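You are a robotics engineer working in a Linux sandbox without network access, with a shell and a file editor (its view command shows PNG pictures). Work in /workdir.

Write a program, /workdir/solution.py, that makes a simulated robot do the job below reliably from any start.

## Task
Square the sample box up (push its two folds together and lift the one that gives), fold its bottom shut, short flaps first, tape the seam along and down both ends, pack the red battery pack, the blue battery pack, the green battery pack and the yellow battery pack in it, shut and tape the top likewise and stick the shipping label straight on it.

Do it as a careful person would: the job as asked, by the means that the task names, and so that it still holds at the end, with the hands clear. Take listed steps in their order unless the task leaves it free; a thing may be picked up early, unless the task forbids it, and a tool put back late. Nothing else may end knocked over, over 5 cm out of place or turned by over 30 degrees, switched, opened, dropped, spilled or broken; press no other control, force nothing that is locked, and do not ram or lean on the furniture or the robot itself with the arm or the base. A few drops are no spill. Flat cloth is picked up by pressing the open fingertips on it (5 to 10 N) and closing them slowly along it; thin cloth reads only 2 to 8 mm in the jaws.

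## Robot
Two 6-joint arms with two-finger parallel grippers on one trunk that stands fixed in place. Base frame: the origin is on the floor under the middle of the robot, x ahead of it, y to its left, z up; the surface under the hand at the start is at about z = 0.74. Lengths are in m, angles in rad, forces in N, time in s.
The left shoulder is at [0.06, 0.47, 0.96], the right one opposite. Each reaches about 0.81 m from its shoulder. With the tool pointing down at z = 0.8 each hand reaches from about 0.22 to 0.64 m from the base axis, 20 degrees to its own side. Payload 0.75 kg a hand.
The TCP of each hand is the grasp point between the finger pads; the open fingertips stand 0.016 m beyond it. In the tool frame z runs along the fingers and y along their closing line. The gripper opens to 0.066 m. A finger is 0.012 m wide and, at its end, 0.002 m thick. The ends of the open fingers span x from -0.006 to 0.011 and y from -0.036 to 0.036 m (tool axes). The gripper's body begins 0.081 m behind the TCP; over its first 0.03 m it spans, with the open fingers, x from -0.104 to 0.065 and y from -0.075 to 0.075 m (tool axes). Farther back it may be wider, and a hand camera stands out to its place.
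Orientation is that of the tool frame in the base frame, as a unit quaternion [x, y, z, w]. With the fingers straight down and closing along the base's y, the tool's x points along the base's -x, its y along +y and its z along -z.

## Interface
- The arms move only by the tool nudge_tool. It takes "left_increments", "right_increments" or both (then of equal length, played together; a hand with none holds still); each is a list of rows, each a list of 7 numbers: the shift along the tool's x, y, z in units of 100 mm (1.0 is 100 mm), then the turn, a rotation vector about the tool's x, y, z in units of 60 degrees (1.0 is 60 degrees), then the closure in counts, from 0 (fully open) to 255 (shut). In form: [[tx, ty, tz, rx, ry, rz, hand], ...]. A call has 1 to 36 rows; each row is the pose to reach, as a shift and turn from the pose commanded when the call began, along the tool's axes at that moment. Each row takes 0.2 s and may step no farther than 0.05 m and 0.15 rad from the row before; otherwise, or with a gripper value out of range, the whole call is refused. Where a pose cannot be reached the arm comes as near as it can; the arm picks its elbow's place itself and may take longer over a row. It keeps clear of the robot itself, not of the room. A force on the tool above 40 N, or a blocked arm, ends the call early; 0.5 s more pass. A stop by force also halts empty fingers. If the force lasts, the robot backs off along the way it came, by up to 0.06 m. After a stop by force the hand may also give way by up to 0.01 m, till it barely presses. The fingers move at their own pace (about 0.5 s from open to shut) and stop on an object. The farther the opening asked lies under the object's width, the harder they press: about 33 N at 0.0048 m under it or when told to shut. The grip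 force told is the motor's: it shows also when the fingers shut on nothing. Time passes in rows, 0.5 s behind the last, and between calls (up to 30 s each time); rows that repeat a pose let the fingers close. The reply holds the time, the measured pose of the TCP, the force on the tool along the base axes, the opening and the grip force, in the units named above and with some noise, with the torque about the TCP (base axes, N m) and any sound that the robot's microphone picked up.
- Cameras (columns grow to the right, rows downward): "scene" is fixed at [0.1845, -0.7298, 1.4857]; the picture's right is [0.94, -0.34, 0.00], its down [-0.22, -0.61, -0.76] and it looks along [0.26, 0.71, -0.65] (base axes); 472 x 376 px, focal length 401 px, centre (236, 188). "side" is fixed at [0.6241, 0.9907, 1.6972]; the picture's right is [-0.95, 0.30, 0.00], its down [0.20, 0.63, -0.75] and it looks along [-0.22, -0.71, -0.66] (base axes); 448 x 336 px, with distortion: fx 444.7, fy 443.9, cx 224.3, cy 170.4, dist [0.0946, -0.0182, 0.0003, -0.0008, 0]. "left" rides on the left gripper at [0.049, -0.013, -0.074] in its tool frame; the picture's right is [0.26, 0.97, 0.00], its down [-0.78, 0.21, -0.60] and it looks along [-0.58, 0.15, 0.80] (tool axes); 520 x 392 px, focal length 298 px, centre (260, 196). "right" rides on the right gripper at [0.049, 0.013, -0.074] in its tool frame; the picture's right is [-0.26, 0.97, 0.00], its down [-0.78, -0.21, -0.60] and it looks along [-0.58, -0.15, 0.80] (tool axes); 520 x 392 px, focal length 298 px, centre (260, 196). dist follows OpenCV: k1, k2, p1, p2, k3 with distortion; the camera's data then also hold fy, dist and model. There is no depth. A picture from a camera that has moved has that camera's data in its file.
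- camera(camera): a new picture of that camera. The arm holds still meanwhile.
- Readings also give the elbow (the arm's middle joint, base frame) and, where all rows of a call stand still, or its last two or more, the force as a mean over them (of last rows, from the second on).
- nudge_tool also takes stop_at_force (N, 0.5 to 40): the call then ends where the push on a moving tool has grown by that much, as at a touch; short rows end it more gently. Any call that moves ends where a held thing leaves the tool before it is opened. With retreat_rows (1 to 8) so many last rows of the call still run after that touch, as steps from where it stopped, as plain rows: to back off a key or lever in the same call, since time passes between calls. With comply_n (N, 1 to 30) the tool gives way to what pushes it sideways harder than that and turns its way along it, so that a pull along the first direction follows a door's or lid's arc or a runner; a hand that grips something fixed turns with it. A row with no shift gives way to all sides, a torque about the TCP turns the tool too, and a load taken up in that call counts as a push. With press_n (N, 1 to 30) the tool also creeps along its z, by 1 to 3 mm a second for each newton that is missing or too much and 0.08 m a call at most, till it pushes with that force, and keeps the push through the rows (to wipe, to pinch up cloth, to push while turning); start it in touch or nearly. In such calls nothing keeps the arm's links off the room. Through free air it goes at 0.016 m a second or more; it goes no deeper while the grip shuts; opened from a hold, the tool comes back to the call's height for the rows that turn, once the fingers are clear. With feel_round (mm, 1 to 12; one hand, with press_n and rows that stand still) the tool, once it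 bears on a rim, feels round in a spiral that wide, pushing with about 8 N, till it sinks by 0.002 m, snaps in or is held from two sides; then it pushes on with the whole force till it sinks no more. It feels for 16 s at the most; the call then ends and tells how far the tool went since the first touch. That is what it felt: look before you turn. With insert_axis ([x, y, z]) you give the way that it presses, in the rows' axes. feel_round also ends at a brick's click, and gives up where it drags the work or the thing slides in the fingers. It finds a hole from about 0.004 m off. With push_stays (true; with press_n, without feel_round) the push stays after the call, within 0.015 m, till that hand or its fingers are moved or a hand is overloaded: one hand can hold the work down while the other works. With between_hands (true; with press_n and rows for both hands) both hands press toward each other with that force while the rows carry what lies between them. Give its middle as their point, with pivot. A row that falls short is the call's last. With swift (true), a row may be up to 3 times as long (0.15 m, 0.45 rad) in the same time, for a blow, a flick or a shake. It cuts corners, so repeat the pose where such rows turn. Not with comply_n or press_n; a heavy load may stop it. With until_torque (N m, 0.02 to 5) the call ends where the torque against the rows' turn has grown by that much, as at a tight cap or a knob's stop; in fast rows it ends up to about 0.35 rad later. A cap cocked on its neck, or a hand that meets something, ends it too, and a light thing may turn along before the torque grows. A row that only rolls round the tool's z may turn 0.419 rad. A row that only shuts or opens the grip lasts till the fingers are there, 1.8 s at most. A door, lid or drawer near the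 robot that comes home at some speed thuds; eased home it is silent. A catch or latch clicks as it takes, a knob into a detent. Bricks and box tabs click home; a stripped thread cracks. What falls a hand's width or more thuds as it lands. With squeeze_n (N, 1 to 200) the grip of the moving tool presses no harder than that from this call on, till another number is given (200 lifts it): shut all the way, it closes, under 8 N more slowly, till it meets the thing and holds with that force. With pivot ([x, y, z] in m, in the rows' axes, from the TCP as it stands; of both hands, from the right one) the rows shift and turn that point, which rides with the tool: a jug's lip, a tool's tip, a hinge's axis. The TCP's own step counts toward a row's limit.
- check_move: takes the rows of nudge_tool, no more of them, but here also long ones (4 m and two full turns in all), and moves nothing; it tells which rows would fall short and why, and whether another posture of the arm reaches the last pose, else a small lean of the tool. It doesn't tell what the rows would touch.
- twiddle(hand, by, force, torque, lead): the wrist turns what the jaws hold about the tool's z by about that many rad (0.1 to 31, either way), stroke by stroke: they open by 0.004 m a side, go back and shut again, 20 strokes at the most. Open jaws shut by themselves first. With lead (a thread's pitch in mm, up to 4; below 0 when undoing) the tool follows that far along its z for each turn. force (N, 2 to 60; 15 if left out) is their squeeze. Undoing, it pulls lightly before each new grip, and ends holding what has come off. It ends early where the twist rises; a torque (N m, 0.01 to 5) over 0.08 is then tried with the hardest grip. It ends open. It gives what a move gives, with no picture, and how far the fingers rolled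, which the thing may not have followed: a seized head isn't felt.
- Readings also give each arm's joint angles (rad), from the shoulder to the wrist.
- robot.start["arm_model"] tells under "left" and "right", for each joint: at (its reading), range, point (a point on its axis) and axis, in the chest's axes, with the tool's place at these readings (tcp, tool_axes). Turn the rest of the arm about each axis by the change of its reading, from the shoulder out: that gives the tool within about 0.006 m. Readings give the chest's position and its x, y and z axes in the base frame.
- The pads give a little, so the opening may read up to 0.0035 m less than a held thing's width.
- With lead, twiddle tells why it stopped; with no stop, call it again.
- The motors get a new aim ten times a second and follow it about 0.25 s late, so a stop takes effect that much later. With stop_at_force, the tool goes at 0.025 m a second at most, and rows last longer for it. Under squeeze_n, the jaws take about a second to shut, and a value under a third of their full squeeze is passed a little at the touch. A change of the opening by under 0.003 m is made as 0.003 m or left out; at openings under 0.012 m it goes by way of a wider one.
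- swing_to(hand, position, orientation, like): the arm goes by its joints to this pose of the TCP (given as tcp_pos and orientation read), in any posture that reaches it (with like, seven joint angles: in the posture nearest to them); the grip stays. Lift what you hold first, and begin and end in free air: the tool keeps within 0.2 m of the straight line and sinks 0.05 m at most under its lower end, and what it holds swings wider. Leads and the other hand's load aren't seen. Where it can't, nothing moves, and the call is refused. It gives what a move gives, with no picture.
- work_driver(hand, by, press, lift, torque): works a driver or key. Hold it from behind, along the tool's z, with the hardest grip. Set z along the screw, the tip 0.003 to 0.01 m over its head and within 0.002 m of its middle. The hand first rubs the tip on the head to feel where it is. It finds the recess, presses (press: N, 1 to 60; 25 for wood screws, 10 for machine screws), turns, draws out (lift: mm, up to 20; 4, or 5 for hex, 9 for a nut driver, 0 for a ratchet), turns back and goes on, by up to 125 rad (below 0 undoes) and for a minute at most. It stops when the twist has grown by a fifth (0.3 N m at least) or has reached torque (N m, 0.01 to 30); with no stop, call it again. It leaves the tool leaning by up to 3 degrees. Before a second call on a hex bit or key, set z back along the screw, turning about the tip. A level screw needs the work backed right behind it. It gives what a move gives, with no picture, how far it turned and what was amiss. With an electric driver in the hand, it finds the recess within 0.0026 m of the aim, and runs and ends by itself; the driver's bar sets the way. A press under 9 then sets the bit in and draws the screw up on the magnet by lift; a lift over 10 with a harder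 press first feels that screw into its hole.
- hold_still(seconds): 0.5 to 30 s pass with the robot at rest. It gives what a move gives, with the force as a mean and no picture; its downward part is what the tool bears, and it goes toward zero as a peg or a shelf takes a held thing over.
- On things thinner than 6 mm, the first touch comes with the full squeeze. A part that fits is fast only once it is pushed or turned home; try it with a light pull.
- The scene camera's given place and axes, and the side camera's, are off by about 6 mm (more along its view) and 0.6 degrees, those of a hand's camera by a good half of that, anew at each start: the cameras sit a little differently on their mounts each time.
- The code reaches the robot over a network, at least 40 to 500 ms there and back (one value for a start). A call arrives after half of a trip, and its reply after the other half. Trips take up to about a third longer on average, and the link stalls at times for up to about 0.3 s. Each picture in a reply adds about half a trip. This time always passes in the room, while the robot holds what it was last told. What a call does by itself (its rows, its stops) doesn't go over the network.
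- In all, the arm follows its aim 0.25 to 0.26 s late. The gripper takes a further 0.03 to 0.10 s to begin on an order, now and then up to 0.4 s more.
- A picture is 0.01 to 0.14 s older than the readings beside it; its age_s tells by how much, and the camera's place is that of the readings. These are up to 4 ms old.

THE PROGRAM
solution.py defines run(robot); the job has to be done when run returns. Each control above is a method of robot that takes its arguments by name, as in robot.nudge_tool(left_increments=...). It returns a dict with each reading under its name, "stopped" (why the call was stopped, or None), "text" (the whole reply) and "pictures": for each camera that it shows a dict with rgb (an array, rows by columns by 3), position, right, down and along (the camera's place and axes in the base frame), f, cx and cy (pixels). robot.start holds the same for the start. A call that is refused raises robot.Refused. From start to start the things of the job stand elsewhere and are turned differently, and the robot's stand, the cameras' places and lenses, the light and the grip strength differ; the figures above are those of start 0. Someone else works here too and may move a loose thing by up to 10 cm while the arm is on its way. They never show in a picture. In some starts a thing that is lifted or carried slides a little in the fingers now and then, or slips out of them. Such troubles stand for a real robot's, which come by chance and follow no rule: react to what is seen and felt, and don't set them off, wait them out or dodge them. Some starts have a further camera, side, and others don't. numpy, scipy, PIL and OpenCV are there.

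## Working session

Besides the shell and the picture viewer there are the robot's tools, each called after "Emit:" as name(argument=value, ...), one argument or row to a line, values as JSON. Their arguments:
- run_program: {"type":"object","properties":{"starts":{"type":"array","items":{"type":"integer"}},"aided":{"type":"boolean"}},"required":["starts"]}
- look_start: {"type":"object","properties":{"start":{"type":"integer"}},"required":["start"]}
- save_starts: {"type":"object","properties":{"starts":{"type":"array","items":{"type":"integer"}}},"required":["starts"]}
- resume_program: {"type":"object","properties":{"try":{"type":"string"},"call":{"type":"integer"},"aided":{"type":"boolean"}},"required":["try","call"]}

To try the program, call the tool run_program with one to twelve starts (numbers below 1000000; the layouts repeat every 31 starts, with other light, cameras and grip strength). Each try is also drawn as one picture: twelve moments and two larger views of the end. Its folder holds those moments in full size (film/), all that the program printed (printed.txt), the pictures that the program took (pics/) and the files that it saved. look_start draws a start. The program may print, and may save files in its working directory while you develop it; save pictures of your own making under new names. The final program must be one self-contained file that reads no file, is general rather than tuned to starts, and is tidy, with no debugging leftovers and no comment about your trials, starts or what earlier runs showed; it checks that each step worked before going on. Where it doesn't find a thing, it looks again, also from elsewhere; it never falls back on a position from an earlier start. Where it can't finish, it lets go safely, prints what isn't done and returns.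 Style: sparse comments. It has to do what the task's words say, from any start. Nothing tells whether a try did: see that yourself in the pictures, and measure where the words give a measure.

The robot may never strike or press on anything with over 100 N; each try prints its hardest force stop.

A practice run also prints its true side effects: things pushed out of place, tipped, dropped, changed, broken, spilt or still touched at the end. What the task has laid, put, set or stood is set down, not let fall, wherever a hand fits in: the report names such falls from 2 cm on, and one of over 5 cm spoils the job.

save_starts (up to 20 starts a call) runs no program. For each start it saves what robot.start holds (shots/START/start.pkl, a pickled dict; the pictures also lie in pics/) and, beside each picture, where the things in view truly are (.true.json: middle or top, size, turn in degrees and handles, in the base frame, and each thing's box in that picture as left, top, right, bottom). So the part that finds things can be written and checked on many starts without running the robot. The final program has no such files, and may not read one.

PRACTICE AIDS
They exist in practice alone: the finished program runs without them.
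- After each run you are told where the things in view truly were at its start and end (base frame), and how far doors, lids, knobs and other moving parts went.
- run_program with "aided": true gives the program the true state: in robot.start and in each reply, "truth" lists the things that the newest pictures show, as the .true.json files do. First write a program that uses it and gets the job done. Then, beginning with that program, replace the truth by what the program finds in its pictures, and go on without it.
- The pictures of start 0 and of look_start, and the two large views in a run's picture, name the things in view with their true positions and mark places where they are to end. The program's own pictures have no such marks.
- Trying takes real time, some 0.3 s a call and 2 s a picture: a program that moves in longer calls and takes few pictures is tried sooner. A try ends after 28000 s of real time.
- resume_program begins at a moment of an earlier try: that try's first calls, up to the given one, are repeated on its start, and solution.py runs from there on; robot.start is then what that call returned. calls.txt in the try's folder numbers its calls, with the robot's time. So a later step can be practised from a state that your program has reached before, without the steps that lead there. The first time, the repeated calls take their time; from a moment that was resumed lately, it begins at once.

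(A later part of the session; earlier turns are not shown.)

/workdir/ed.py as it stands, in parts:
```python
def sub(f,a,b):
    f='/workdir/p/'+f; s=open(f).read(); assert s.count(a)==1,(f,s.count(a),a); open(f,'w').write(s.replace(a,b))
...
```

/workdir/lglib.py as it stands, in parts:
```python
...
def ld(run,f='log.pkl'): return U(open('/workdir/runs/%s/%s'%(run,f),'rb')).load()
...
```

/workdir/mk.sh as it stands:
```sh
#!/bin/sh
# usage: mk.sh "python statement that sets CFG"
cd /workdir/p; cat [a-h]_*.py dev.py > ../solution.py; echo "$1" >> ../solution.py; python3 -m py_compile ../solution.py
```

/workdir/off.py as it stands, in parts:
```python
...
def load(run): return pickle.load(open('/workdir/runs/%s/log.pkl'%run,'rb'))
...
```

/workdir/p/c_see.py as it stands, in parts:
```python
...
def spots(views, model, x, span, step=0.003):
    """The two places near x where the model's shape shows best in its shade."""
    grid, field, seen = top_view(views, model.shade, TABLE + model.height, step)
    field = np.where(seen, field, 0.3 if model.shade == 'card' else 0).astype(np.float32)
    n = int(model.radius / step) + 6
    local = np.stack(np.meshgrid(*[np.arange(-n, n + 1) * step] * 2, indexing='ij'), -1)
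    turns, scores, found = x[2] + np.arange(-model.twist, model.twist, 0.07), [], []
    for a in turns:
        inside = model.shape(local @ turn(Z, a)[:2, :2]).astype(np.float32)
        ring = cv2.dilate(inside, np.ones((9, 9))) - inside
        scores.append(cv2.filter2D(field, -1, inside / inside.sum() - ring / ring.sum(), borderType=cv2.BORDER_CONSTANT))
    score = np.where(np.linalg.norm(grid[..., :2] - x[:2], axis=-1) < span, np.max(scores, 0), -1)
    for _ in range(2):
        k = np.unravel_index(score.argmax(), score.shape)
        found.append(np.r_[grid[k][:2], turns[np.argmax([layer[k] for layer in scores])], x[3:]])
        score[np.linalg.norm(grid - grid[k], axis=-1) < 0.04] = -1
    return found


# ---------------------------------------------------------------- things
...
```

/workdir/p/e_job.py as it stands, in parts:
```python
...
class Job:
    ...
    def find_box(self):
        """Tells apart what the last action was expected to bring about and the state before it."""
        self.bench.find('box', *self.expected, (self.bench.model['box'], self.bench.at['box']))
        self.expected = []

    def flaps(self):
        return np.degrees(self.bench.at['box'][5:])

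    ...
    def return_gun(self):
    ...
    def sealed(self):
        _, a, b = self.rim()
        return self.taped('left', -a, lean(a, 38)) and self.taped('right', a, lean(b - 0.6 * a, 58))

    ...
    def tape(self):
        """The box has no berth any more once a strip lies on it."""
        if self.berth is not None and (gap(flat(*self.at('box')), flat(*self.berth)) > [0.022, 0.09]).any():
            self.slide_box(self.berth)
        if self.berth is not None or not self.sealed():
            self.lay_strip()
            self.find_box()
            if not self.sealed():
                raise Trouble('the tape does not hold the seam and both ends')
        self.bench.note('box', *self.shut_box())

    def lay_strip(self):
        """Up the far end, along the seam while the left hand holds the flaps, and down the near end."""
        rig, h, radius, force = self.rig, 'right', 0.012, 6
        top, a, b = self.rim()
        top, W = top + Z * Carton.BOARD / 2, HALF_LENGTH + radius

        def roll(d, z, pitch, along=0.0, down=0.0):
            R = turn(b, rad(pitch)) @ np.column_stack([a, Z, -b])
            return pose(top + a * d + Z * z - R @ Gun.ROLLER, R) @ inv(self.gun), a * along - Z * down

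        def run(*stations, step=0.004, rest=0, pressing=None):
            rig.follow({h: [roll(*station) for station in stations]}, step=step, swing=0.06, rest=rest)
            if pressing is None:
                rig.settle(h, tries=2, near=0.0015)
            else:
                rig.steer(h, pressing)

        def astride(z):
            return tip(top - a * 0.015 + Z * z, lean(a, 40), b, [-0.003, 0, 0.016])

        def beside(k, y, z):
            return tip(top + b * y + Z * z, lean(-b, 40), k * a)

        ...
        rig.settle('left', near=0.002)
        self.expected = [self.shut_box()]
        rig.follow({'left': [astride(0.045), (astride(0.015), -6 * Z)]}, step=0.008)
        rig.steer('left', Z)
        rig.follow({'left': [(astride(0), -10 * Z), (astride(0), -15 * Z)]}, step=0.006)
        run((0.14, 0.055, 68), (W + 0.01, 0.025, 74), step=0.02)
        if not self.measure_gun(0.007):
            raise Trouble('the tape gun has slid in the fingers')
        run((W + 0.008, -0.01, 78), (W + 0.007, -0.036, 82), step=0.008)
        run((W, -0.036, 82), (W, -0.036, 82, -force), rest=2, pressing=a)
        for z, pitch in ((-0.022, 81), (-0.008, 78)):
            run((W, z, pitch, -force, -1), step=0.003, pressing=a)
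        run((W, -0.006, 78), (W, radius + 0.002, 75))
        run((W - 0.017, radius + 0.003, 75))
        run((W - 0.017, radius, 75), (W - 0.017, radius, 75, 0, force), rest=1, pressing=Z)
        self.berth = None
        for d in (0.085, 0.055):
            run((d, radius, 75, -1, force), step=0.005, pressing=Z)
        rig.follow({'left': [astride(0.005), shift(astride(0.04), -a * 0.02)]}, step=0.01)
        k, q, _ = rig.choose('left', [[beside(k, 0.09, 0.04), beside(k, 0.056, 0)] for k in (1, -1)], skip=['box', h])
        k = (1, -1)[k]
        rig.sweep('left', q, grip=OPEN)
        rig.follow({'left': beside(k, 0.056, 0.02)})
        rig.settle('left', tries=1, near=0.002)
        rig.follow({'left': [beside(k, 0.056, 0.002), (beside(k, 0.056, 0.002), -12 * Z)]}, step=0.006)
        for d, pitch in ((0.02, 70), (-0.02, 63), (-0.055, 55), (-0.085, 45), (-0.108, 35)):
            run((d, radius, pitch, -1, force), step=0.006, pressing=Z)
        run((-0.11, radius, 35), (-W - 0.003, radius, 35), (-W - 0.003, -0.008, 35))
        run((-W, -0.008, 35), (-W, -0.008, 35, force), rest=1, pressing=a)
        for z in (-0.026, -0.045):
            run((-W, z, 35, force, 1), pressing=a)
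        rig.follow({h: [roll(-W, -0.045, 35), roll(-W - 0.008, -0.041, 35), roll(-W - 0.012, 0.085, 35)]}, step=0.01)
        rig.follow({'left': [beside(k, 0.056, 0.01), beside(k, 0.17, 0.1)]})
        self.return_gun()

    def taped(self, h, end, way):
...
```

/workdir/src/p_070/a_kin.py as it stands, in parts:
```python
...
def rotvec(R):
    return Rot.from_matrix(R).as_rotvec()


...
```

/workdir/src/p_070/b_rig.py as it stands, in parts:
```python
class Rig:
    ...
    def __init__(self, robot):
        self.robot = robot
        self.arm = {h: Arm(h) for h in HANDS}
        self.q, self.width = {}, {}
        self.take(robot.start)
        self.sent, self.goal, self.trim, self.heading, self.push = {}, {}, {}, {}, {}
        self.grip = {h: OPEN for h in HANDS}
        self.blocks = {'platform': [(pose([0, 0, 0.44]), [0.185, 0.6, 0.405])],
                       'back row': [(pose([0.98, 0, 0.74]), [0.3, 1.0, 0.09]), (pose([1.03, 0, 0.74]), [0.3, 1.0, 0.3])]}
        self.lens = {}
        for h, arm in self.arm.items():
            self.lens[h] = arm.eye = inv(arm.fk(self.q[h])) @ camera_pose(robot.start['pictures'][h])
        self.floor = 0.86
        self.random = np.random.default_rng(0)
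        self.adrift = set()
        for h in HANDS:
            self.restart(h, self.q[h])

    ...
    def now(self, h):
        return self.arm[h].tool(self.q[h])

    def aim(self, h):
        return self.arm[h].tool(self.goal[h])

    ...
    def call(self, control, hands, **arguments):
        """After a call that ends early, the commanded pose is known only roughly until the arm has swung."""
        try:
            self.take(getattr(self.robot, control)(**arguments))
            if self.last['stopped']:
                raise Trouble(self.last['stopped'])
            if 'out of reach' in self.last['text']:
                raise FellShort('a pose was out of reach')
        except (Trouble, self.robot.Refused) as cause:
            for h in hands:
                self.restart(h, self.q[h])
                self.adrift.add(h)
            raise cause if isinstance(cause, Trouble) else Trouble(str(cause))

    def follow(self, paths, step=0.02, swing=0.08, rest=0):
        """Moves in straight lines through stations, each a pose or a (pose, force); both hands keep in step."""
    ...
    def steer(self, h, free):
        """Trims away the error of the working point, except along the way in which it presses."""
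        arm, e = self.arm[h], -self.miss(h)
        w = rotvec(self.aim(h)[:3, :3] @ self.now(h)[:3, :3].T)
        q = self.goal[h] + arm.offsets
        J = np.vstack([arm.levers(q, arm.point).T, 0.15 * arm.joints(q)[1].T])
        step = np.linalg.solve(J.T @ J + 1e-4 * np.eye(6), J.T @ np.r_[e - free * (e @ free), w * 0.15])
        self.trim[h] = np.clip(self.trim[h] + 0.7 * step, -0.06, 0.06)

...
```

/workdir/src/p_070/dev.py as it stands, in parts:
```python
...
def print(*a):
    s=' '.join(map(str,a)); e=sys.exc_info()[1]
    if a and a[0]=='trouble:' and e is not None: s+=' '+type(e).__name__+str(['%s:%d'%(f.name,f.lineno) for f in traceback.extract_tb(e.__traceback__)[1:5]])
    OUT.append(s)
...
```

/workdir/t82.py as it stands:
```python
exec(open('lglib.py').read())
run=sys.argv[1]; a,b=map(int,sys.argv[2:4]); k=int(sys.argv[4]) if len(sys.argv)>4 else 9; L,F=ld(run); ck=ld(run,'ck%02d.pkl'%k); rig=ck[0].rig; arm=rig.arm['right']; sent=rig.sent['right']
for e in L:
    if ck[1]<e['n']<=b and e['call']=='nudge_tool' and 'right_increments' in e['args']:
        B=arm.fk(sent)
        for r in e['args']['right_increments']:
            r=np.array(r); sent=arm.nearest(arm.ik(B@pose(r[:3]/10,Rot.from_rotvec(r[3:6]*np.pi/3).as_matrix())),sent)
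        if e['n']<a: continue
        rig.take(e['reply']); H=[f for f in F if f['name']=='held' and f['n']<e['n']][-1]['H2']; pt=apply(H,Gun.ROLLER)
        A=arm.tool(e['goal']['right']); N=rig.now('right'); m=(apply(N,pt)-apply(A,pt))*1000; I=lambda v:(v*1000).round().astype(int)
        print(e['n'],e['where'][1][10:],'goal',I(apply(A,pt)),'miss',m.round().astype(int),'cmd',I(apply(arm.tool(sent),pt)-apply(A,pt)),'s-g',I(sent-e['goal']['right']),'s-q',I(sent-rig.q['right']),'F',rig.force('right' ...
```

```bash
cd /workdir; mkdir -p src; cat > e.py <<'E'
from ed import *
sub('b_rig.py',"""        w = rotvec(self.aim(h)[:3, :3] @ self.now(h)[:3, :3].T)
""","""        w, pitch = rotvec(self.aim(h)[:3, :3] @ self.now(h)[:3, :3].T), np.cross(free, Z)
""")
sub('b_rig.py',"np.r_[e - free * (e @ free), w * 0.15])","np.r_[e - free * (e @ free), 0.15 * (w - pitch * (w @ pitch))])")
sub('b_rig.py',"""        self.adrift = set()
""","""        self.adrift, self.snaps = set(), 0
""")
sub('b_rig.py',"""            if self.last['stopped']:
""","""            self.snaps += 'snap' in self.last['text']
            if self.last['stopped']:
""")
sub('e_job.py',"""            self.lay_strip()
            self.find_box()
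            if not self.sealed():
""","""            for _ in range(2):
                whole = self.lay_strip()
                self.find_box()
                if whole:
                    break
            if not self.sealed():
""")
sub('e_job.py','''        """Up the far end, along the seam while the left hand holds the flaps, and down the near end."""
''','''        """Up the far end, along the seam and down the near end while the left hand holds the flaps. False if it tore."""
''')
sub('e_job.py',"""        run((W + 0.008, -0.01, 78), (W + 0.007, -0.036, 82), step=0.008)
        run((W, -0.036, 82), (W, -0.036, 82, -force), rest=2, pressing=a)
        for z, pitch in ((-0.022, 81), (-0.008, 78)):
            run((W, z, pitch, -force, -1), step=0.003, pressing=a)
        run((W, -0.006, 78), (W, radius + 0.002, 75))
        run((W - 0.017, radius + 0.003, 75))
        run((W - 0.017, radius, 75), (W - 0.017, radius, 75, 0, force), rest=1, pressing=Z)
        self.berth = None
""","""        run((W + 0.008, -0.01, 79), (W + 0.007, -0.046, 85), step=0.008)
        run((W, -0.046, 85), (W, -0.046, 85, -force), rest=2, pressing=a)
        snaps = rig.snaps
        for z, pitch in ((-0.031, 84), (-0.016, 81)):
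            run((W, z, pitch, -force, -1), step=0.003, pressing=a)
        run((W, radius - 0.002, 75, -force, -1), (W - 0.017, radius, 75, -1, force), step=0.003, rest=1, pressing=Z)
        self.berth = None
""")
sub('e_job.py',"""        for d, pitch in ((0.02, 70), (-0.02, 63), (-0.055, 55), (-0.085, 45), (-0.108, 35)):
            run((d, radius, pitch, -1, force), step=0.006, pressing=Z)
        run((-0.11, radius, 35), (-W - 0.003, radius, 35), (-W - 0.003, -0.008, 35))
        run((-W, -0.008, 35), (-W, -0.008, 35, force), rest=1, pressing=a)
        for z in (-0.026, -0.045):
            run((-W, z, 35, force, 1), pressing=a)
        rig.follow({h: [roll(-W, -0.045, 35), roll(-W - 0.008, -0.041, 35), roll(-W - 0.012, 0.085, 35)]}, step=0.01)
        rig.follow({'left': [beside(k, 0.056, 0.01), beside(k, 0.17, 0.1)]})
        self.return_gun()
""","""        for d, pitch in ((0.02, 70), (-0.02, 63), (-0.055, 55), (-0.08, 46), (-0.102, 38)):
            run((d, radius, pitch, -1, force), step=0.006, pressing=Z)
        run((0.004 - W, radius, 33, -1, force), (-W - 0.003, radius - 0.004, 30), near(-0.006, 0.003), step=0.003)
        run(near(-0.006), (*near(-0.006), force), rest=1, pressing=a)
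        for z in (-0.026, -0.047):
            run((*near(z), force, 1), pressing=a)
        whole = rig.snaps == snaps
        rig.follow({h: [roll(*near(-0.047)), roll(*near(-0.042, 0.008)), roll(-W - 0.012, 0.085, 35)]}, step=0.01)
        rig.follow({'left': [beside(k, 0.056, 0.01), beside(k, 0.17, 0.1)]})
        self.return_gun()
        return whole
""")
sub('e_job.py',"""        def astride(z):
""","""        def near(z, off=0.0):
            \"\"\"As flat as the robot's platform allows, lest the gun turn in the fingers.\"\"\"
            return -W - off, z, np.interp(top[2] + z, [0.785, 0.85], [37, 21])

        def astride(z):
""")
E
python3 e.py; grep -n "snap" p/b_rig.py; python3 - <<'E'
import pickle,glob
exec(open('/workdir/lglib.py').read())
print(open('runs/068_start180/out.txt').read().count('snap'))
s=pickle.load(open('shots/0/start.pkl','rb')); print(s.keys()); print(s['text'][:600])
L,F=ld('068_start180'); print([ (k,v) for e in L if e['n']==757 for k,v in e['reply'].items() if 'left' not in k and 'right' not in k and k!='truth'])
E
timeout 200 python3 dry.py 28 2>&1 | cut -c1-250 | head -20; awk 'length>130' p/[a-e]_*.py | head
```

```text
20:        self.adrift, self.snaps = set(), 0
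81:            self.snaps += 'snap' in self.last['text']
4
dict_keys(['stopped', 'text', 'time', 'left_tcp_pos', 'left_orientation', 'left_wrist_force', 'left_wrist_torque', 'left_width', 'left_grasp_force', 'left_joint angles', 'left_elbow', 'right_tcp_pos', 'right_orientation', 'right_wrist_force', 'right_wrist_torque', 'right_width', 'right_grasp_force', 'right_joint angles', 'right_elbow', 'chest position', 'chest axes', 'pictures', 'arm_model'])
time: 0.0
left_tcp_pos: [0.3536, 0.223, 1.0435]
left_orientation: [0.001, 1.0, 0.006, -0.008]
left_wrist_force: [0.3, -0.9, -0.6]
left_wrist_torque: [0.01, 0.0, 0.01]
left_width: 0.066
left_grasp_force: 0.1
left_joint angles: [0.698, 0.096, 0.0, 1.508, 0.002, 1.559, 0.696]
left_elbow: [0.127, 0.4129, 1.2531]
right_tcp_pos: [0.2782, -0.0768, 1.0567]
right_orientation: [-0.003, 1.0, -0.01, -0.006]
right_wrist_force: [-0.1, 0.2, 0.4]
right_wrist_torque: [0.03, 0.01, -0.01]
right_width: 0.066
right_grasp_force: 0.2
right_joint angles: [1.063, 0.34, 0.0, 1.119, 0.0, 1.707, 1.058]
right_elbow: [0.13
[('stopped', None), ('time', 1694.9), ('chest position', [-0.0002, -0.0001, 0.9601]), ('chest axes', [[1.0, 0.0, 0.0003], [0.0, 1.0, 0.0], [-0.0003, 0.0, 1.0]]), ('heard', 'snap, rip')]
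#### layout 28
  packs [('r', 0.36, 0.36, 0, 1), ('b', 0.34, 0.25, 78, 1), ('g', 0.42, 0.21, -60, 1), ('y', 0.53, 0.19, 0, 1)]
  21 s cpu, 1007 s robot, box [ 0.365 -0.015  0.035]
```

```bash
cd /workdir; ./mk.sh "CFG.update(fix=False,strict=False,stop=10,snaps=False)"; cp -r p src/p_071
```

```text
(no output)
```

Emit:
run_program(
  starts=[245,239,185,175,182,180,169,230],
  aided=true,
)

```text
start 245: the program ran to its end; ended at 951 s after 436 calls; force stops 0; side effects: none; picture: runs/071_start245/film.png
truly, at the start (base frame, m): sample box middle [0.537, -0.167, 0.742], turned -84.0 degrees; battery pack middle [0.374, 0.011, 0.75], turned 162.0 degrees; sample box inside top [0.497, -0.171, 0.818], turned -84.0 degrees; battery pack middle [0.343, 0.245, 0.75], turned -102.0 degrees; battery pack middle [0.511, 0.04, 0.75], turned -27.0 degrees; battery pack middle [0.458, 0.169, 0.75], turned 20.0 degrees; shipping label middle [0.676, 0.157, 0.815], turned -93.0 degrees; sample box left bottom flap middle [0.454, -0.14, 0.748], turned to 0.0 degrees (shut 90.0, open 0.0); sample box front bottom flap middle [0.453, -0.175, 0.742], turned to 0.0 degrees (shut 90.0, open 0.0); sample box left wall middle [0.533, -0.132, 0.748], turned to 2.0 degrees (shut 90.0, open 0.0); sample box back bottom flap middle [0.469, -0.324, 0.751], turned to 0.0 degrees (shut 90.0, open 0.0); sample box back wall middle [0.552, -0.316, 0.751], turned to 178.0 degrees (shut 90.0, open 0.0); sample box left top flap middle [0.613, -0.124, 0.748], turned to 0.0 degrees (shut 90.0, open 0.0); sample box front top flap middle [0.62, -0.158, 0.742], turned to 0.0 degrees (shut 90.0, open 0.0); sample box back top flap middle [0.635, -0.307, 0.751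], turned to 0.0 degrees (shut 90.0, open 0.0)
truly, at the end (base frame, m): sample box middle [0.362, -0.116, 0.861], turned 0.0 degrees; battery pack middle [0.422, 0.209, 0.75], turned 120.0 degrees; sample box inside top [0.363, -0.039, 0.901], turned 0.0 degrees; battery pack middle [0.343, 0.244, 0.75], turned -102.0 degrees; battery pack middle [0.352, 0.35, 0.75], turned 30.0 degrees; battery pack middle [0.533, 0.19, 0.75], turned 0.0 degrees; shipping label middle [0.676, 0.157, 0.815], turned -93.0 degrees; sample box front bottom flap middle [0.363, -0.078, 0.907], turned to 90.3 degrees (shut 90.0, open 0.0); sample box left bottom flap middle [0.292, -0.04, 0.902], turned to 91.1 degrees (shut 90.0, open 0.0); sample box left wall middle [0.254, -0.038, 0.861], turned to 87.4 degrees (shut 90.0, open 0.0); sample box back wall middle [0.37, 0.038, 0.861], turned to 92.6 degrees (shut 90.0, open 0.0); sample box front top flap middle [0.362, -0.115, 0.778], turned to 0.5 degrees (shut 90.0, open 0.0); sample box back bottom flap middle [0.37, 0.0, 0.907], turned to 90.3 degrees (shut 90.0, open 0.0)
truly, parts that move: sample box left bottom flap turns from 90 (shut) to 0 (open) degrees: 0 at the start, 0 to 153.8 on the way, 91.1 at the end; sample box front bottom flap turns from 90 (shut) to 0 (open) degrees: 0 at the start, -0.8 to 90.4 on the way, 90.3 at the end; sample box left wall turns from 90 (shut) to 0 (open) degrees: 2 at the start, 2 to 134.8 on the way, 87.4 at the end; sample box back bottom flap turns from 90 (shut) to 0 (open) degrees: 0 at the start, 0 to 90.3 on the way, 90.3 at the end; sample box back wall turns from 90 (shut) to 0 (open) degrees: 178 at the start, 45.2 to 178 on the way, 92.6 at the end; sample box left top flap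 turns from 90 (shut) to 0 (open) degrees: 0 at the start, 0 to 0 on the way, 0 at the end; sample box front top flap turns from 90 (shut) to 0 (open) degrees: 0 at the start, -0.4 to 1.5 on the way, 0.5 at the end; sample box back top flap turns from 90 (shut) to 0 (open) degrees: 0 at the start, 0 to 2.1 on the way, 1.9 at the end
['== 9 tape the bottom [337] t=719']
DONE t=951

start 239: the program ran to its end; ended at 1130 s after 500 calls; force stops 0; side effects: none; picture: runs/071_start239/film.png
truly, at the start (base frame, m): sample box middle [0.455, -0.115, 0.742], turned -90.0 degrees; battery pack middle [0.345, 0.037, 0.75], turned 5.0 degrees; sample box inside top [0.415, -0.115, 0.818], turned -90.0 degrees; battery pack middle [0.38, 0.17, 0.75], turned -3.0 degrees; battery pack middle [0.486, 0.078, 0.75], turned -18.0 degrees; battery pack middle [0.525, 0.175, 0.75], turned 4.0 degrees; shipping label middle [0.66, 0.12, 0.815], turned -90.0 degrees; sample box front bottom flap middle [0.371, -0.115, 0.742], turned to 0.0 degrees (shut 90.0, open 0.0); sample box left bottom flap middle [0.375, -0.08, 0.748], turned to 0.0 degrees (shut 90.0, open 0.0); sample box back bottom flap middle [0.371, -0.265, 0.751], turned to 0.0 degrees (shut 90.0, open 0.0); sample box left wall middle [0.455, -0.08, 0.748], turned to 2.0 degrees (shut 90.0, open 0.0); sample box back wall middle [0.455, -0.265, 0.751], turned to 178.0 degrees (shut 90.0, open 0.0); sample box right bottom flap middle [0.375, -0.3, 0.744], turned to -0.0 degrees (shut 90.0, open 0.0); sample box right wall middle [0.455, -0.3, 0.744], turned to 2.0 degrees (shut 90.0, open 0.0); clipboard middle [0.55, 0.325, 0.746], turned -88.0 degrees; sample box front top flap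 middle [0.539, -0.115, 0.742], turned to 0.0 degrees (shut 90.0, open 0.0)
truly, at the end (base frame, m): sample box middle [0.364, -0.114, 0.861], turned 0.0 degrees; battery pack middle [0.368, 0.253, 0.77], turned 0.0 degrees; sample box inside top [0.364, -0.038, 0.901], turned 0.0 degrees; battery pack middle [0.355, 0.335, 0.75], turned 1.0 degrees; battery pack middle [0.367, 0.254, 0.75], turned 0.0 degrees; battery pack middle [0.528, 0.195, 0.75], turned 1.0 degrees; shipping label middle [0.66, 0.12, 0.815], turned -90.0 degrees; sample box front bottom flap middle [0.364, -0.076, 0.907], turned to 90.3 degrees (shut 90.0, open 0.0); sample box left bottom flap middle [0.293, -0.039, 0.902], turned to 91.1 degrees (shut 90.0, open 0.0); red tape gun middle [0.5, -0.496, 0.769], turned 8.0 degrees; sample box back wall middle [0.37, 0.039, 0.861], turned to 92.4 degrees (shut 90.0, open 0.0); sample box left wall middle [0.255, -0.038, 0.861], turned to 87.6 degrees (shut 90.0, open 0.0); sample box back bottom flap middle [0.37, 0.001, 0.907], turned to 90.3 degrees (shut 90.0, open 0.0); sample box front top flap middle [0.364, -0.114, 0.778], turned to 0.5 degrees (shut 90.0, open 0.0)
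truly, parts that move: sample box front bottom flap turns from 90 (shut) to 0 (open) degrees: 0 at the start, -1.4 to 90.4 on the way, 90.3 at the end; sample box left bottom flap turns from 90 (shut) to 0 (open) degrees: 0 at the start, 0 to 153.3 on the way, 91.1 at the end; sample box back bottom flap turns from 90 (shut) to 0 (open) degrees: 0 at the start, 0 to 90.4 on the way, 90.3 at the end; sample box left wall turns from 90 (shut) to 0 (open) degrees: 2 at the start, 2 to 135 on the way, 87.6 at the end; sample box back wall turns from 90 (shut) to 0 (open) degrees: 178 at the start, 45 to 178 on the way, 92.4 at the end; sample box right bottom flap turns from 90 (shut) to 0 (open) degrees: -0 at the start, -0 to 153.7 on the way, 91.3 at the end; sample box right wall turns from 90 (shut) to 0 (open) degrees: 2 at the start, 2 to 135 on the way, 87.6 at the end; sample box front top flap turns from 90 (shut) to 0 (open) degrees: 0 at the start, -0.6 to 3 on the way, 0.5 at the end
['== 9 tape the bottom [404] t=890']
DONE t=1130

start 185: the program ran to its end; ended at 803 s after 378 calls; force stops 0; side effects: none; picture: runs/071_start185/film.png
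truly, at the start (base frame, m): sample box middle [0.478, -0.063, 0.742], turned -86.0 degrees; battery pack middle [0.341, 0.128, 0.75], turned 3.0 degrees; sample box inside top [0.439, -0.066, 0.818], turned -86.0 degrees; battery pack middle [0.349, 0.231, 0.75], turned 17.0 degrees; battery pack middle [0.568, 0.156, 0.75], turned -24.0 degrees; battery pack middle [0.485, 0.272, 0.75], turned 26.0 degrees; shipping label middle [0.688, 0.256, 0.815], turned -89.0 degrees; sample box left bottom flap middle [0.396, -0.034, 0.748], turned to 0.0 degrees (shut 90.0, open 0.0); sample box front bottom flap middle [0.394, -0.069, 0.742], turned to 0.0 degrees (shut 90.0, open 0.0); sample box left wall middle [0.476, -0.028, 0.748], turned to 2.0 degrees (shut 90.0, open 0.0); sample box back bottom flap middle [0.405, -0.218, 0.751], turned to 0.0 degrees (shut 90.0, open 0.0); sample box back wall middle [0.488, -0.213, 0.751], turned to 178.0 degrees (shut 90.0, open 0.0); sample box left top flap middle [0.556, -0.023, 0.748], turned to 0.0 degrees (shut 90.0, open 0.0); clipboard middle [0.55, 0.425, 0.746], turned -88.0 degrees; sample box front top flap middle [0.562, -0.058, 0.742], turned to 0.0 degrees (shut 90.0, open 0.0)
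truly, at the end (base frame, m): sample box middle [0.363, -0.118, 0.861], turned -2.0 degrees; battery pack middle [0.357, 0.326, 0.75], turned -1.0 degrees; sample box inside top [0.366, -0.041, 0.901], turned -2.0 degrees; battery pack middle [0.349, 0.231, 0.75], turned 17.0 degrees; battery pack middle [0.555, 0.174, 0.75], turned -31.0 degrees; battery pack middle [0.485, 0.272, 0.75], turned 26.0 degrees; shipping label middle [0.688, 0.256, 0.815], turned -89.0 degrees; sample box front bottom flap middle [0.365, -0.08, 0.907], turned to 90.3 degrees (shut 90.0, open 0.0); sample box left bottom flap middle [0.295, -0.04, 0.903], turned to 90.8 degrees (shut 90.0, open 0.0); spare tape roll middle [0.41, -0.585, 0.764], turned 90.0 degrees; sample box right bottom flap middle [0.443, -0.042, 0.902], turned to 91.2 degrees (shut 90.0, open 0.0); sample box left wall middle [0.257, -0.038, 0.861], turned to 87.5 degrees (shut 90.0, open 0.0); sample box front top flap middle [0.363, -0.118, 0.778], turned to 0.2 degrees (shut 90.0, open 0.0); sample box back wall middle [0.375, 0.035, 0.861], turned to 92.5 degrees (shut 90.0, open 0.0); sample box back bottom flap middle [0.373, -0.003, 0.907], turned to 90.3 degrees (shut 90.0, open 0.0); red tape gun middle [0.561, -0.411, 0.769], turned 9.0 degrees
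truly, parts that move: sample box left bottom flap turns from 90 (shut) to 0 (open) degrees: 0 at the start, 0 to 153.5 on the way, 90.8 at the end; sample box front bottom flap turns from 90 (shut) to 0 (open) degrees: 0 at the start, -0.1 to 90.3 on the way, 90.3 at the end; sample box left wall turns from 90 (shut) to 0 (open) degrees: 2 at the start, 2 to 135 on the way, 87.5 at the end; sample box back bottom flap turns from 90 (shut) to 0 (open) degrees: 0 at the start, 0 to 90.4 on the way, 90.3 at the end; sample box back wall turns from 90 (shut) to 0 (open) degrees: 178 at the start, 45 to 178 on the way, 92.5 at the end; sample box left top flap turns from 90 (shut) to 0 (open) degrees: 0 at the start, 0 to 0 on the way, 0 at the end; sample box front top flap turns from 90 (shut) to 0 (open) degrees: 0 at the start, 0 to 2 on the way, 0.2 at the end; sample box back top flap turns from 90 (shut) to 0 (open) degrees: 0 at the start, -0.7 to 1.6 on the way, 1.6 at the end
['== 9 tape the bottom [281] t=588']
DONE t=803

start 175: the program ran to its end; ended at 1129 s after 465 calls; force stops 0; side effects: none; picture: runs/071_start175/film.png
truly, at the start (base frame, m): battery pack middle [0.336, 0.002, 0.75], turned -5.0 degrees; sample box inside top [0.292, -0.185, 0.818], turned -76.0 degrees; battery pack middle [0.328, 0.111, 0.75], turned 144.0 degrees; battery pack middle [0.614, -0.125, 0.75], turned 41.0 degrees; battery pack middle [0.47, 0.116, 0.75], turned -21.0 degrees; shipping label middle [0.63, 0.1, 0.815], turned -95.0 degrees; sample box left wall middle [0.322, -0.142, 0.748], turned to 2.0 degrees (shut 90.0, open 0.0); sample box back wall middle [0.366, -0.321, 0.751], turned to 178.0 degrees (shut 90.0, open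 0.0); sample box front top flap middle [0.412, -0.156, 0.742], turned to 0.0 degrees (shut 90.0, open 0.0); sample box left top flap middle [0.4, -0.123, 0.748], turned to 0.0 degrees (shut 90.0, open 0.0); sample box back top flap middle [0.448, -0.301, 0.751], turned to 0.0 degrees (shut 90.0, open 0.0); sample box left bottom flap middle [0.244, -0.161, 0.748], turned to 0.0 degrees (shut 90.0, open 0.0); sample box front bottom flap middle [0.249, -0.196, 0.742], turned to 0.0 degrees (shut 90.0, open 0.0); sample box back bottom flap middle [0.285, -0.341, 0.751], turned to 0.0 degrees (shut 90.0, open 0.0); sample box right wall middle [0.375, -0.356, 0.744], turned to 2.0 degrees (shut 90.0, open 0.0); sample box right top flap middle [0.452, -0.337, 0.744], turned to -0.0 degrees (shut 90.0, open 0.0)
truly, at the end (base frame, m): sample box middle [0.369, -0.119, 0.861], turned 0.0 degrees; battery pack middle [0.557, -0.247, 0.75], turned -90.0 degrees; sample box inside top [0.369, -0.043, 0.901], turned 0.0 degrees; battery pack middle [0.313, 0.296, 0.75], turned 180.0 degrees; battery pack middle [0.604, -0.356, 0.75], turned 29.0 degrees; battery pack middle [0.303, 0.217, 0.75], turned 0.0 degrees; shipping label middle [0.63, 0.1, 0.815], turned -95.0 degrees; sample box front bottom flap middle [0.369, -0.081, 0.907], turned to 90.3 degrees (shut 90.0, open 0.0); sample box left bottom flap middle [0.298, -0.043, 0.903], turned to 90.9 degrees (shut 90.0, open 0.0); red tape gun middle [0.45, -0.541, 0.769], turned -1.0 degrees; sample box right bottom flap middle [0.446, -0.042, 0.903], turned to 90.6 degrees (shut 90.0, open 0.0); sample box left wall middle [0.26, -0.042, 0.861], turned to 87.8 degrees (shut 90.0, open 0.0); sample box front top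 flap middle [0.369, -0.119, 0.778], turned to -0.1 degrees (shut 90.0, open 0.0); clipboard middle [0.5, 0.275, 0.746], turned -88.0 degrees; sample box back wall middle [0.375, 0.034, 0.861], turned to 92.2 degrees (shut 90.0, open 0.0); sample box back bottom flap middle [0.375, -0.004, 0.907], turned to 90.3 degrees (shut 90.0, open 0.0)
truly, parts that move: sample box left wall turns from 90 (shut) to 0 (open) degrees: 2 at the start, 2 to 135 on the way, 87.8 at the end; sample box back wall turns from 90 (shut) to 0 (open) degrees: 178 at the start, 45 to 178 on the way, 92.2 at the end; sample box front top flap turns from 90 (shut) to 0 (open) degrees: 0 at the start, -0.1 to 2.6 on the way, -0.1 at the end; sample box left top flap turns from 90 (shut) to 0 (open) degrees: 0 at the start, 0 to 0 on the way, 0 at the end; sample box back top flap turns from 90 (shut) to 0 (open) degrees: 0 at the start, -1.1 to 2 on the way, 2 at the end; sample box left bottom flap turns from 90 (shut) to 0 (open) degrees: 0 at the start, 0 to 153.3 on the way, 90.9 at the end; sample box front bottom flap turns from 90 (shut) to 0 (open) degrees: 0 at the start, 0 to 90.3 on the way, 90.3 at the end; sample box back bottom flap turns from 90 (shut) to 0 (open) degrees: 0 at the start, 0 to 90.4 on the way, 90.3 at the end
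['== 9 tape the bottom [368] t=878']
DONE t=1129

start 182: the program ran to its end; ended at 1050 s after 526 calls; force stops 0; side effects: none; picture: runs/071_start182/film.png
truly, at the start (base frame, m): sample box middle [0.455, -0.115, 0.742], turned -90.0 degrees; battery pack middle [0.381, 0.045, 0.75], turned -11.0 degrees; sample box inside top [0.415, -0.115, 0.818], turned -90.0 degrees; battery pack middle [0.329, 0.157, 0.75], turned -63.0 degrees; battery pack middle [0.543, 0.096, 0.75], turned 172.0 degrees; battery pack middle [0.525, 0.175, 0.75], turned 4.0 degrees; shipping label middle [0.66, 0.12, 0.815], turned -90.0 degrees; sample box left bottom flap middle [0.375, -0.08, 0.748], turned to 0.0 degrees (shut 90.0, open 0.0); sample box front bottom flap middle [0.371, -0.115, 0.742], turned to 0.0 degrees (shut 90.0, open 0.0); sample box left wall middle [0.455, -0.08, 0.748], turned to 2.0 degrees (shut 90.0, open 0.0); sample box back bottom flap middle [0.371, -0.265, 0.751], turned to 0.0 degrees (shut 90.0, open 0.0); sample box back wall middle [0.455, -0.265, 0.751], turned to 178.0 degrees (shut 90.0, open 0.0); sample box right bottom flap middle [0.375, -0.3, 0.744], turned to -0.0 degrees (shut 90.0, open 0.0); sample box left top flap middle [0.535, -0.08, 0.748], turned to 0.0 degrees (shut 90.0, open 0.0); sample box front top flap middle [0.539, -0.115, 0.742], turned to 0.0 degrees (shut 90.0, open 0.0); sample box right wall middle [0.455, -0.3, 0.744], turned to 2.0 degrees (shut 90.0, open 0.0)
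truly, at the end (base frame, m): sample box middle [0.363, -0.11, 0.861], turned 0.0 degrees; battery pack middle [0.353, 0.325, 0.77], turned 1.0 degrees; sample box inside top [0.363, -0.033, 0.901], turned 0.0 degrees; battery pack middle [0.354, 0.325, 0.75], turned 1.0 degrees; battery pack middle [0.387, 0.216, 0.75], turned 122.0 degrees; battery pack middle [0.525, 0.197, 0.75], turned 0.0 degrees; shipping label middle [0.66, 0.12, 0.815], turned -90.0 degrees; sample box front bottom flap middle [0.363, -0.072, 0.907], turned to 90.2 degrees (shut 90.0, open 0.0); sample box left bottom flap middle [0.293, -0.035, 0.903], turned to 90.4 degrees (shut 90.0, open 0.0); red tape gun middle [0.513, -0.489, 0.769], turned 12.0 degrees; sample box back wall middle [0.37, 0.044, 0.861], turned to 92.6 degrees (shut 90.0, open 0.0); sample box right bottom flap middle [0.44, -0.032, 0.903], turned to 90.1 degrees (shut 90.0, open 0.0); sample box back bottom flap middle [0.37, 0.005, 0.907], turned to 90.3 degrees (shut 90.0, open 0.0); sample box left wall middle [0.255, -0.033, 0.861], turned to 87.4 degrees (shut 90.0, open 0.0); sample box front top flap middle [0.363, -0.11, 0.778], turned to -0.2 degrees (shut 90.0, open 0.0)
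truly, parts that move: sample box left bottom flap turns from 90 (shut) to 0 (open) degrees: 0 at the start, 0 to 153.4 on the way, 90.4 at the end; sample box front bottom flap turns from 90 (shut) to 0 (open) degrees: 0 at the start, 0 to 90.3 on the way, 90.2 at the end; sample box left wall turns from 90 (shut) to 0 (open) degrees: 2 at the start, 2 to 135 on the way, 87.4 at the end; sample box back bottom flap turns from 90 (shut) to 0 (open) degrees: 0 at the start, 0 to 90.4 on the way, 90.3 at the end; sample box back wall turns from 90 (shut) to 0 (open) degrees: 178 at the start, 45 to 178 on the way, 92.6 at the end; sample box right bottom flap turns from 90 (shut) to 0 (open) degrees: -0 at the start, -0 to 152.7 on the way, 90.1 at the end; sample box left top flap turns from 90 (shut) to 0 (open) degrees: 0 at the start, 0 to 0 on the way, 0 at the end; sample box front top flap turns from 90 (shut) to 0 (open) degrees: 0 at the start, -0.2 to 2 on the way, -0.2 at the end
['== 9 tape the bottom [372] t=714']
trouble: stopped in row 28 (right hand): the held thing left the tool; the commanded pose is now the measured one Trouble['tape:2143', 'lay_strip:2184', 'go:445', 'sweep:370']
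DONE t=1050

start 180: the program ran to its end; ended at 1092 s after 484 calls; force stops 0; side effects: none; picture: runs/071_start180/film.png
truly, at the start (base frame, m): sample box middle [0.44, -0.113, 0.742], turned -68.0 degrees; battery pack middle [0.326, 0.105, 0.75], turned -4.0 degrees; sample box inside top [0.403, -0.128, 0.818], turned -68.0 degrees; battery pack middle [0.306, 0.211, 0.75], turned 68.0 degrees; battery pack middle [0.456, 0.074, 0.75], turned -14.0 degrees; battery pack middle [0.488, 0.178, 0.75], turned 18.0 degrees; shipping label middle [0.613, 0.084, 0.815], turned -90.0 degrees; clipboard middle [0.5, 0.325, 0.746], turned -88.0 degrees; sample box left bottom flap middle [0.353, -0.111, 0.748], turned to 0.0 degrees (shut 90.0, open 0.0); sample box front bottom flap middle [0.362, -0.145, 0.742], turned to 0.0 degrees (shut 90.0, open 0.0); sample box left wall middle [0.427, -0.081, 0.748], turned to 2.0 degrees (shut 90.0, open 0.0); label feeder middle [0.639, 0.084, 0.777], turned -90.0 degrees; sample box left top flap middle [0.501, -0.051, 0.748], turned to 0.0 degrees (shut 90.0, open 0.0); sample box back bottom flap middle [0.418, -0.284, 0.751], turned to 0.0 degrees (shut 90.0, open 0.0); sample box front top flap middle [0.518, -0.082, 0.742], turned to 0.0 degrees (shut 90.0, open 0.0); sample box back wall middle [0.496, -0.252, 0.751], turned to 178.0 degrees (shut 90.0, open 0.0)
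truly, at the end (base frame, m): sample box middle [0.367, -0.117, 0.861], turned 0.0 degrees; battery pack middle [0.307, 0.21, 0.77], turned 68.0 degrees; sample box inside top [0.368, -0.041, 0.901], turned 0.0 degrees; battery pack middle [0.306, 0.211, 0.75], turned 68.0 degrees; battery pack middle [0.308, 0.32, 0.75], turned 30.0 degrees; battery pack middle [0.513, 0.198, 0.75], turned 0.0 degrees; shipping label middle [0.613, 0.084, 0.815], turned -90.0 degrees; sample box front bottom flap middle [0.368, -0.079, 0.907], turned to 90.2 degrees (shut 90.0, open 0.0); sample box left bottom flap middle [0.297, -0.042, 0.902], turned to 91.1 degrees (shut 90.0, open 0.0); red tape gun middle [0.472, -0.45, 0.769], turned 7.0 degrees; sample box right bottom flap middle [0.445, -0.04, 0.902], turned to 91.1 degrees (shut 90.0, open 0.0); sample box left wall middle [0.259, -0.04, 0.861], turned to 87.7 degrees (shut 90.0, open 0.0); clipboard middle [0.5, 0.325, 0.746], turned -88.0 degrees; sample box front top flap middle [0.367, -0.117, 0.778], turned to 0.2 degrees (shut 90.0, open 0.0); sample box back wall middle [0.374, 0.036, 0.861], turned to 92.3 degrees (shut 90.0, open 0.0); sample box back bottom flap middle [0.374, -0.002, 0.907], turned to 90.3 degrees (shut 90.0, open 0.0)
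truly, parts that move: sample box left bottom flap turns from 90 (shut) to 0 (open) degrees: 0 at the start, 0 to 153.8 on the way, 91.1 at the end; sample box front bottom flap turns from 90 (shut) to 0 (open) degrees: 0 at the start, 0 to 90.3 on the way, 90.2 at the end; sample box left wall turns from 90 (shut) to 0 (open) degrees: 2 at the start, 2 to 135 on the way, 87.7 at the end; sample box left top flap turns from 90 (shut) to 0 (open) degrees: 0 at the start, 0 to 0 on the way, 0 at the end; sample box back bottom flap turns from 90 (shut) to 0 (open) degrees: 0 at the start, 0 to 90.4 on the way, 90.3 at the end; sample box front top flap turns from 90 (shut) to 0 (open) degrees: 0 at the start, -0.2 to 1.6 on the way, 0.2 at the end; sample box back wall turns from 90 (shut) to 0 (open) degrees: 178 at the start, 45 to 178 on the way, 92.3 at the end; sample box right bottom flap turns from 90 (shut) to 0 (open) degrees: -0 at the start, -0 to 153.6 on the way, 91.1 at the end
['== 9 tape the bottom [323] t=714']
trouble: stopped in row 11 (right hand): the held thing left the tool; the commanded pose is now the measured one Trouble['tape:2143', 'lay_strip:2179', 'take_gun:2087', 'follow:359']
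DONE t=1092

start 169: the program ran to its end; ended at 990 s after 455 calls; force stops 0; side effects: none; picture: runs/071_start169/film.png
truly, at the start (base frame, m): sample box middle [0.517, -0.193, 0.742], turned -102.0 degrees; battery pack middle [0.377, 0.0, 0.75], turned 82.0 degrees; sample box inside top [0.478, -0.185, 0.818], turned -102.0 degrees; battery pack middle [0.308, 0.135, 0.75], turned 60.0 degrees; battery pack middle [0.481, 0.007, 0.75], turned -1.0 degrees; battery pack middle [0.446, 0.111, 0.75], turned 10.0 degrees; shipping label middle [0.61, 0.029, 0.815], turned -65.0 degrees; sample box front bottom flap middle [0.435, -0.176, 0.742], turned to 0.0 degrees (shut 90.0, open 0.0); sample box left bottom flap middle [0.446, -0.142, 0.748], turned to 0.0 degrees (shut 90.0, open 0.0); sample box back bottom flap middle [0.403, -0.322, 0.751], turned to 0.0 degrees (shut 90.0, open 0.0); sample box left wall middle [0.524, -0.159, 0.748], turned to 2.0 degrees (shut 90.0, open 0.0); sample box right bottom flap middle [0.4, -0.357, 0.744], turned to -0.0 degrees (shut 90.0, open 0.0); sample box back wall middle [0.485, -0.34, 0.751], turned to 178.0 degrees (shut 90.0, open 0.0); sample box right wall middle [0.478, -0.374, 0.744], turned to 2.0 degrees (shut 90.0, open 0.0); sample box left top flap middle [0.602, -0.175, 0.748], turned to 0.0 degrees (shut 90.0, open 0.0); sample box front top flap middle [0.599, -0.21, 0.742], turned to 0.0 degrees (shut 90.0, open 0.0)
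truly, at the end (base frame, m): sample box middle [0.364, -0.118, 0.861], turned 0.0 degrees; battery pack middle [0.324, 0.317, 0.77], turned 0.0 degrees; sample box inside top [0.365, -0.041, 0.901], turned 0.0 degrees; battery pack middle [0.309, 0.25, 0.77], turned 1.0 degrees; battery pack middle [0.321, 0.318, 0.75], turned 0.0 degrees; battery pack middle [0.309, 0.249, 0.75], turned 0.0 degrees; shipping label middle [0.61, 0.029, 0.815], turned -65.0 degrees; sample box front bottom flap middle [0.365, -0.08, 0.907], turned to 90.3 degrees (shut 90.0, open 0.0); sample box left bottom flap middle [0.294, -0.042, 0.903], turned to 90.9 degrees (shut 90.0, open 0.0); sample box right bottom flap middle [0.442, -0.04, 0.902], turned to 91.4 degrees (shut 90.0, open 0.0); sample box left wall middle [0.256, -0.04, 0.861], turned to 87.5 degrees (shut 90.0, open 0.0); red tape gun middle [0.499, -0.534, 0.769], turned 9.0 degrees; sample box front top flap middle [0.364, -0.118, 0.778], turned to 0.3 degrees (shut 90.0, open 0.0); sample box back wall middle [0.372, 0.035, 0.861], turned to 92.5 degrees (shut 90.0, open 0.0); clipboard middle [0.5, 0.275, 0.746], turned -88.0 degrees; sample box back bottom flap middle [0.372, -0.003, 0.907], turned to 90.3 degrees (shut 90.0, open 0.0)
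truly, parts that move: sample box front bottom flap turns from 90 (shut) to 0 (open) degrees: 0 at the start, -0.5 to 90.3 on the way, 90.3 at the end; sample box left bottom flap turns from 90 (shut) to 0 (open) degrees: 0 at the start, 0 to 152.4 on the way, 90.9 at the end; sample box back bottom flap turns from 90 (shut) to 0 (open) degrees: 0 at the start, 0 to 90.4 on the way, 90.3 at the end; sample box left wall turns from 90 (shut) to 0 (open) degrees: 2 at the start, 2 to 135 on the way, 87.5 at the end; sample box right bottom flap turns from 90 (shut) to 0 (open) degrees: -0 at the start, -0 to 152.8 on the way, 91.4 at the end; sample box back wall turns from 90 (shut) to 0 (open) degrees: 178 at the start, 45 to 178 on the way, 92.5 at the end; sample box right wall turns from 90 (shut) to 0 (open) degrees: 2 at the start, 2 to 135 on the way, 87.5 at the end; sample box left top flap turns from 90 (shut) to 0 (open) degrees: 0 at the start, 0 to 0 on the way, -0 at the end
['== 9 tape the bottom [356] t=757']
DONE t=990

start 230: the program ran to its end; ended at 899 s after 445 calls; force stops 0; side effects: none; picture: runs/071_start230/film.png
truly, at the start (base frame, m): sample box middle [0.396, -0.294, 0.742], turned -105.0 degrees; battery pack middle [0.336, -0.096, 0.75], turned 14.0 degrees; sample box inside top [0.357, -0.284, 0.818], turned -105.0 degrees; battery pack middle [0.308, 0.028, 0.75], turned 114.0 degrees; battery pack middle [0.484, -0.093, 0.75], turned -7.0 degrees; battery pack middle [0.474, 0.034, 0.75], turned -6.0 degrees; shipping label middle [0.601, -0.091, 0.815], turned -99.0 degrees; sample box back wall middle [0.357, -0.439, 0.751], turned to 178.0 degrees (shut 90.0, open 0.0); sample box back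 bottom flap middle [0.276, -0.417, 0.751], turned to 0.0 degrees (shut 90.0, open 0.0); sample box left wall middle [0.404, -0.26, 0.748], turned to 2.0 degrees (shut 90.0, open 0.0); sample box front bottom flap middle [0.314, -0.273, 0.742], turned to 0.0 degrees (shut 90.0, open 0.0); sample box back top flap middle [0.439, -0.46, 0.751], turned to 0.0 degrees (shut 90.0, open 0.0); sample box right wall middle [0.348, -0.473, 0.744], turned to 2.0 degrees (shut 90.0, open 0.0); sample box left bottom flap middle [0.327, -0.24, 0.748], turned to 0.0 degrees (shut 90.0, open 0.0); sample box right bottom flap middle [0.271, -0.452, 0.744], turned to -0.0 degrees (shut 90.0, open 0.0); sample box front top flap middle [0.477, -0.315, 0.742], turned to 0.0 degrees (shut 90.0, open 0.0)
truly, at the end (base frame, m): sample box middle [0.363, -0.115, 0.861], turned -1.0 degrees; battery pack middle [0.553, -0.399, 0.75], turned 60.0 degrees; sample box inside top [0.364, -0.038, 0.901], turned -1.0 degrees; battery pack middle [0.301, 0.201, 0.77], turned -180.0 degrees; battery pack middle [0.583, -0.269, 0.75], turned -90.0 degrees; battery pack middle [0.303, 0.202, 0.75], turned 0.0 degrees; shipping label middle [0.601, -0.091, 0.815], turned -99.0 degrees; sample box front bottom flap middle [0.363, -0.076, 0.907], turned to 90.3 degrees (shut 90.0, open 0.0); sample box left bottom flap middle [0.294, -0.038, 0.903], turned to 90.2 degrees (shut 90.0, open 0.0); sample box right bottom flap middle [0.441, -0.038, 0.903], turned to 91.0 degrees (shut 90.0, open 0.0); sample box back wall middle [0.372, 0.039, 0.861], turned to 92.5 degrees (shut 90.0, open 0.0); sample box left wall middle [0.256, -0.035, 0.861], turned to 87.5 degrees (shut 90.0, open 0.0); sample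 box front top flap middle [0.363, -0.114, 0.778], turned to 0.5 degrees (shut 90.0, open 0.0); sample box back bottom flap middle [0.371, 0.001, 0.907], turned to 90.3 degrees (shut 90.0, open 0.0)
truly, parts that move: sample box back wall turns from 90 (shut) to 0 (open) degrees: 178 at the start, 45 to 178 on the way, 92.5 at the end; sample box back bottom flap turns from 90 (shut) to 0 (open) degrees: 0 at the start, 0 to 90.3 on the way, 90.3 at the end; sample box left wall turns from 90 (shut) to 0 (open) degrees: 2 at the start, 2 to 135 on the way, 87.5 at the end; sample box front bottom flap turns from 90 (shut) to 0 (open) degrees: 0 at the start, -0.6 to 90.3 on the way, 90.3 at the end; sample box back top flap turns from 90 (shut) to 0 (open) degrees: 0 at the start, -2.1 to 1.1 on the way, 1.1 at the end; sample box right wall turns from 90 (shut) to 0 (open) degrees: 2 at the start, 2 to 135 on the way, 87.5 at the end; sample box left bottom flap turns from 90 (shut) to 0 (open) degrees: 0 at the start, 0 to 153 on the way, 90.2 at the end; sample box right bottom flap turns from 90 (shut) to 0 (open) degrees: -0 at the start, -0 to 153.6 on the way, 91 at the end
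['== 9 tape the bottom [346] t=687']
DONE t=899
```

```bash
cd /workdir; for d in runs/071_*; do echo $d $(sed -n '/== 9/,$p' $d/out.txt | grep -i "snap\|trouble" | sed 's/.*lay_strip:/ /; s/heard://' | cut -c1-40 | tr '\n' ' '); done; grep -n "run((W, -0.046\|near(-0.006), (\|whole = rig" solution.py | cut -c1-60; cat t75.py
```

```text
runs/071_start169 2222'] snap
runs/071_start175 2222'] snap
runs/071_start180 2179', 'take_gun:2087', 'follow:359'] 2222'] snap
runs/071_start182 2184', 'go:445', 'sweep:370'] 2222'] snap
runs/071_start185 2222'] snap
runs/071_start230 2222'] snap
runs/071_start239 2222'] snap
runs/071_start245 2222'] snap
2200:        run((W, -0.046, 85), (W, -0.046, 85, -force), r
2218:        run(near(-0.006), (*near(-0.006), force), rest=
2221:        whole = rig.snaps == snaps
exec(open('lglib.py').read())
ims=[]
for d in sorted(glob.glob('runs/068_start*')):
    run=d[5:]; L,F=ld(run)
    for f in F:
        if f['name']!='taped': continue
        v=unpack(f['views'][0][0]); x=f['at']['box']; bottom=f['n']<700
        B=Carton('upright',0 if bottom else 90).place(x); top=B[:3,3]+Z*(Carton.RIM+Carton.BOARD/2); a,b=B[:3,0],B[:3,1]
        e=a*np.sign((v.place[:3,3]-top)@a); c=top+e*HALF_LENGTH
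        s,y=np.meshgrid(np.arange(-0.04,0.07,0.0005),np.arange(-0.035,0.035,0.0005),indexing='ij')
        P=c+b*y[...,None]-Z*np.maximum(s,0)[...,None]+e*np.minimum(s,0)[...,None]
        im=sample(v.rgb[...,::-1].copy(),v.project(P)).copy(); im=(255*(im/255.)**0.6).astype(np.uint8)
        for k in range(0,70,10): cv2.line(im,(0,80+2*k),(8,80+2*k),(0,255,255),1)
        cv2.putText(im,'%s %s %s'%(run[-3:],'B' if bottom else 'T','near' if e[0]<0 else 'far'),(3,12),0,0.42,(255,0,0),1); ims.append(im)
grid(ims,12)
```

```bash
cd /workdir; sed -i 's/068_start/071_start/; s/grid(ims,12)/grid(ims,8)/' t75.py; python3 t75.py; python3 t82.py 071_start245 337 420 | tr -s ' ' | awk '$2>=2199 && $2<=2222' | cut -c1-170 | sed 's/s-g.*s-q[^F]*//'
```

```text
Traceback (most recent call last):
  File "/workdir/t82.py", line 9, in <module>
    rig.take(e['reply']); H=[f for f in F if f['name']=='held' and f['n']<e['n']][-1]['H2']; pt=apply(H,Gun.ROLLER)
                            ~~~~~~~~~~~~~~~~~~~~~~~~~~~~~~~~~~~~~~~~~~~~~~~~~~~~~^^^^
IndexError: list index out of range
```

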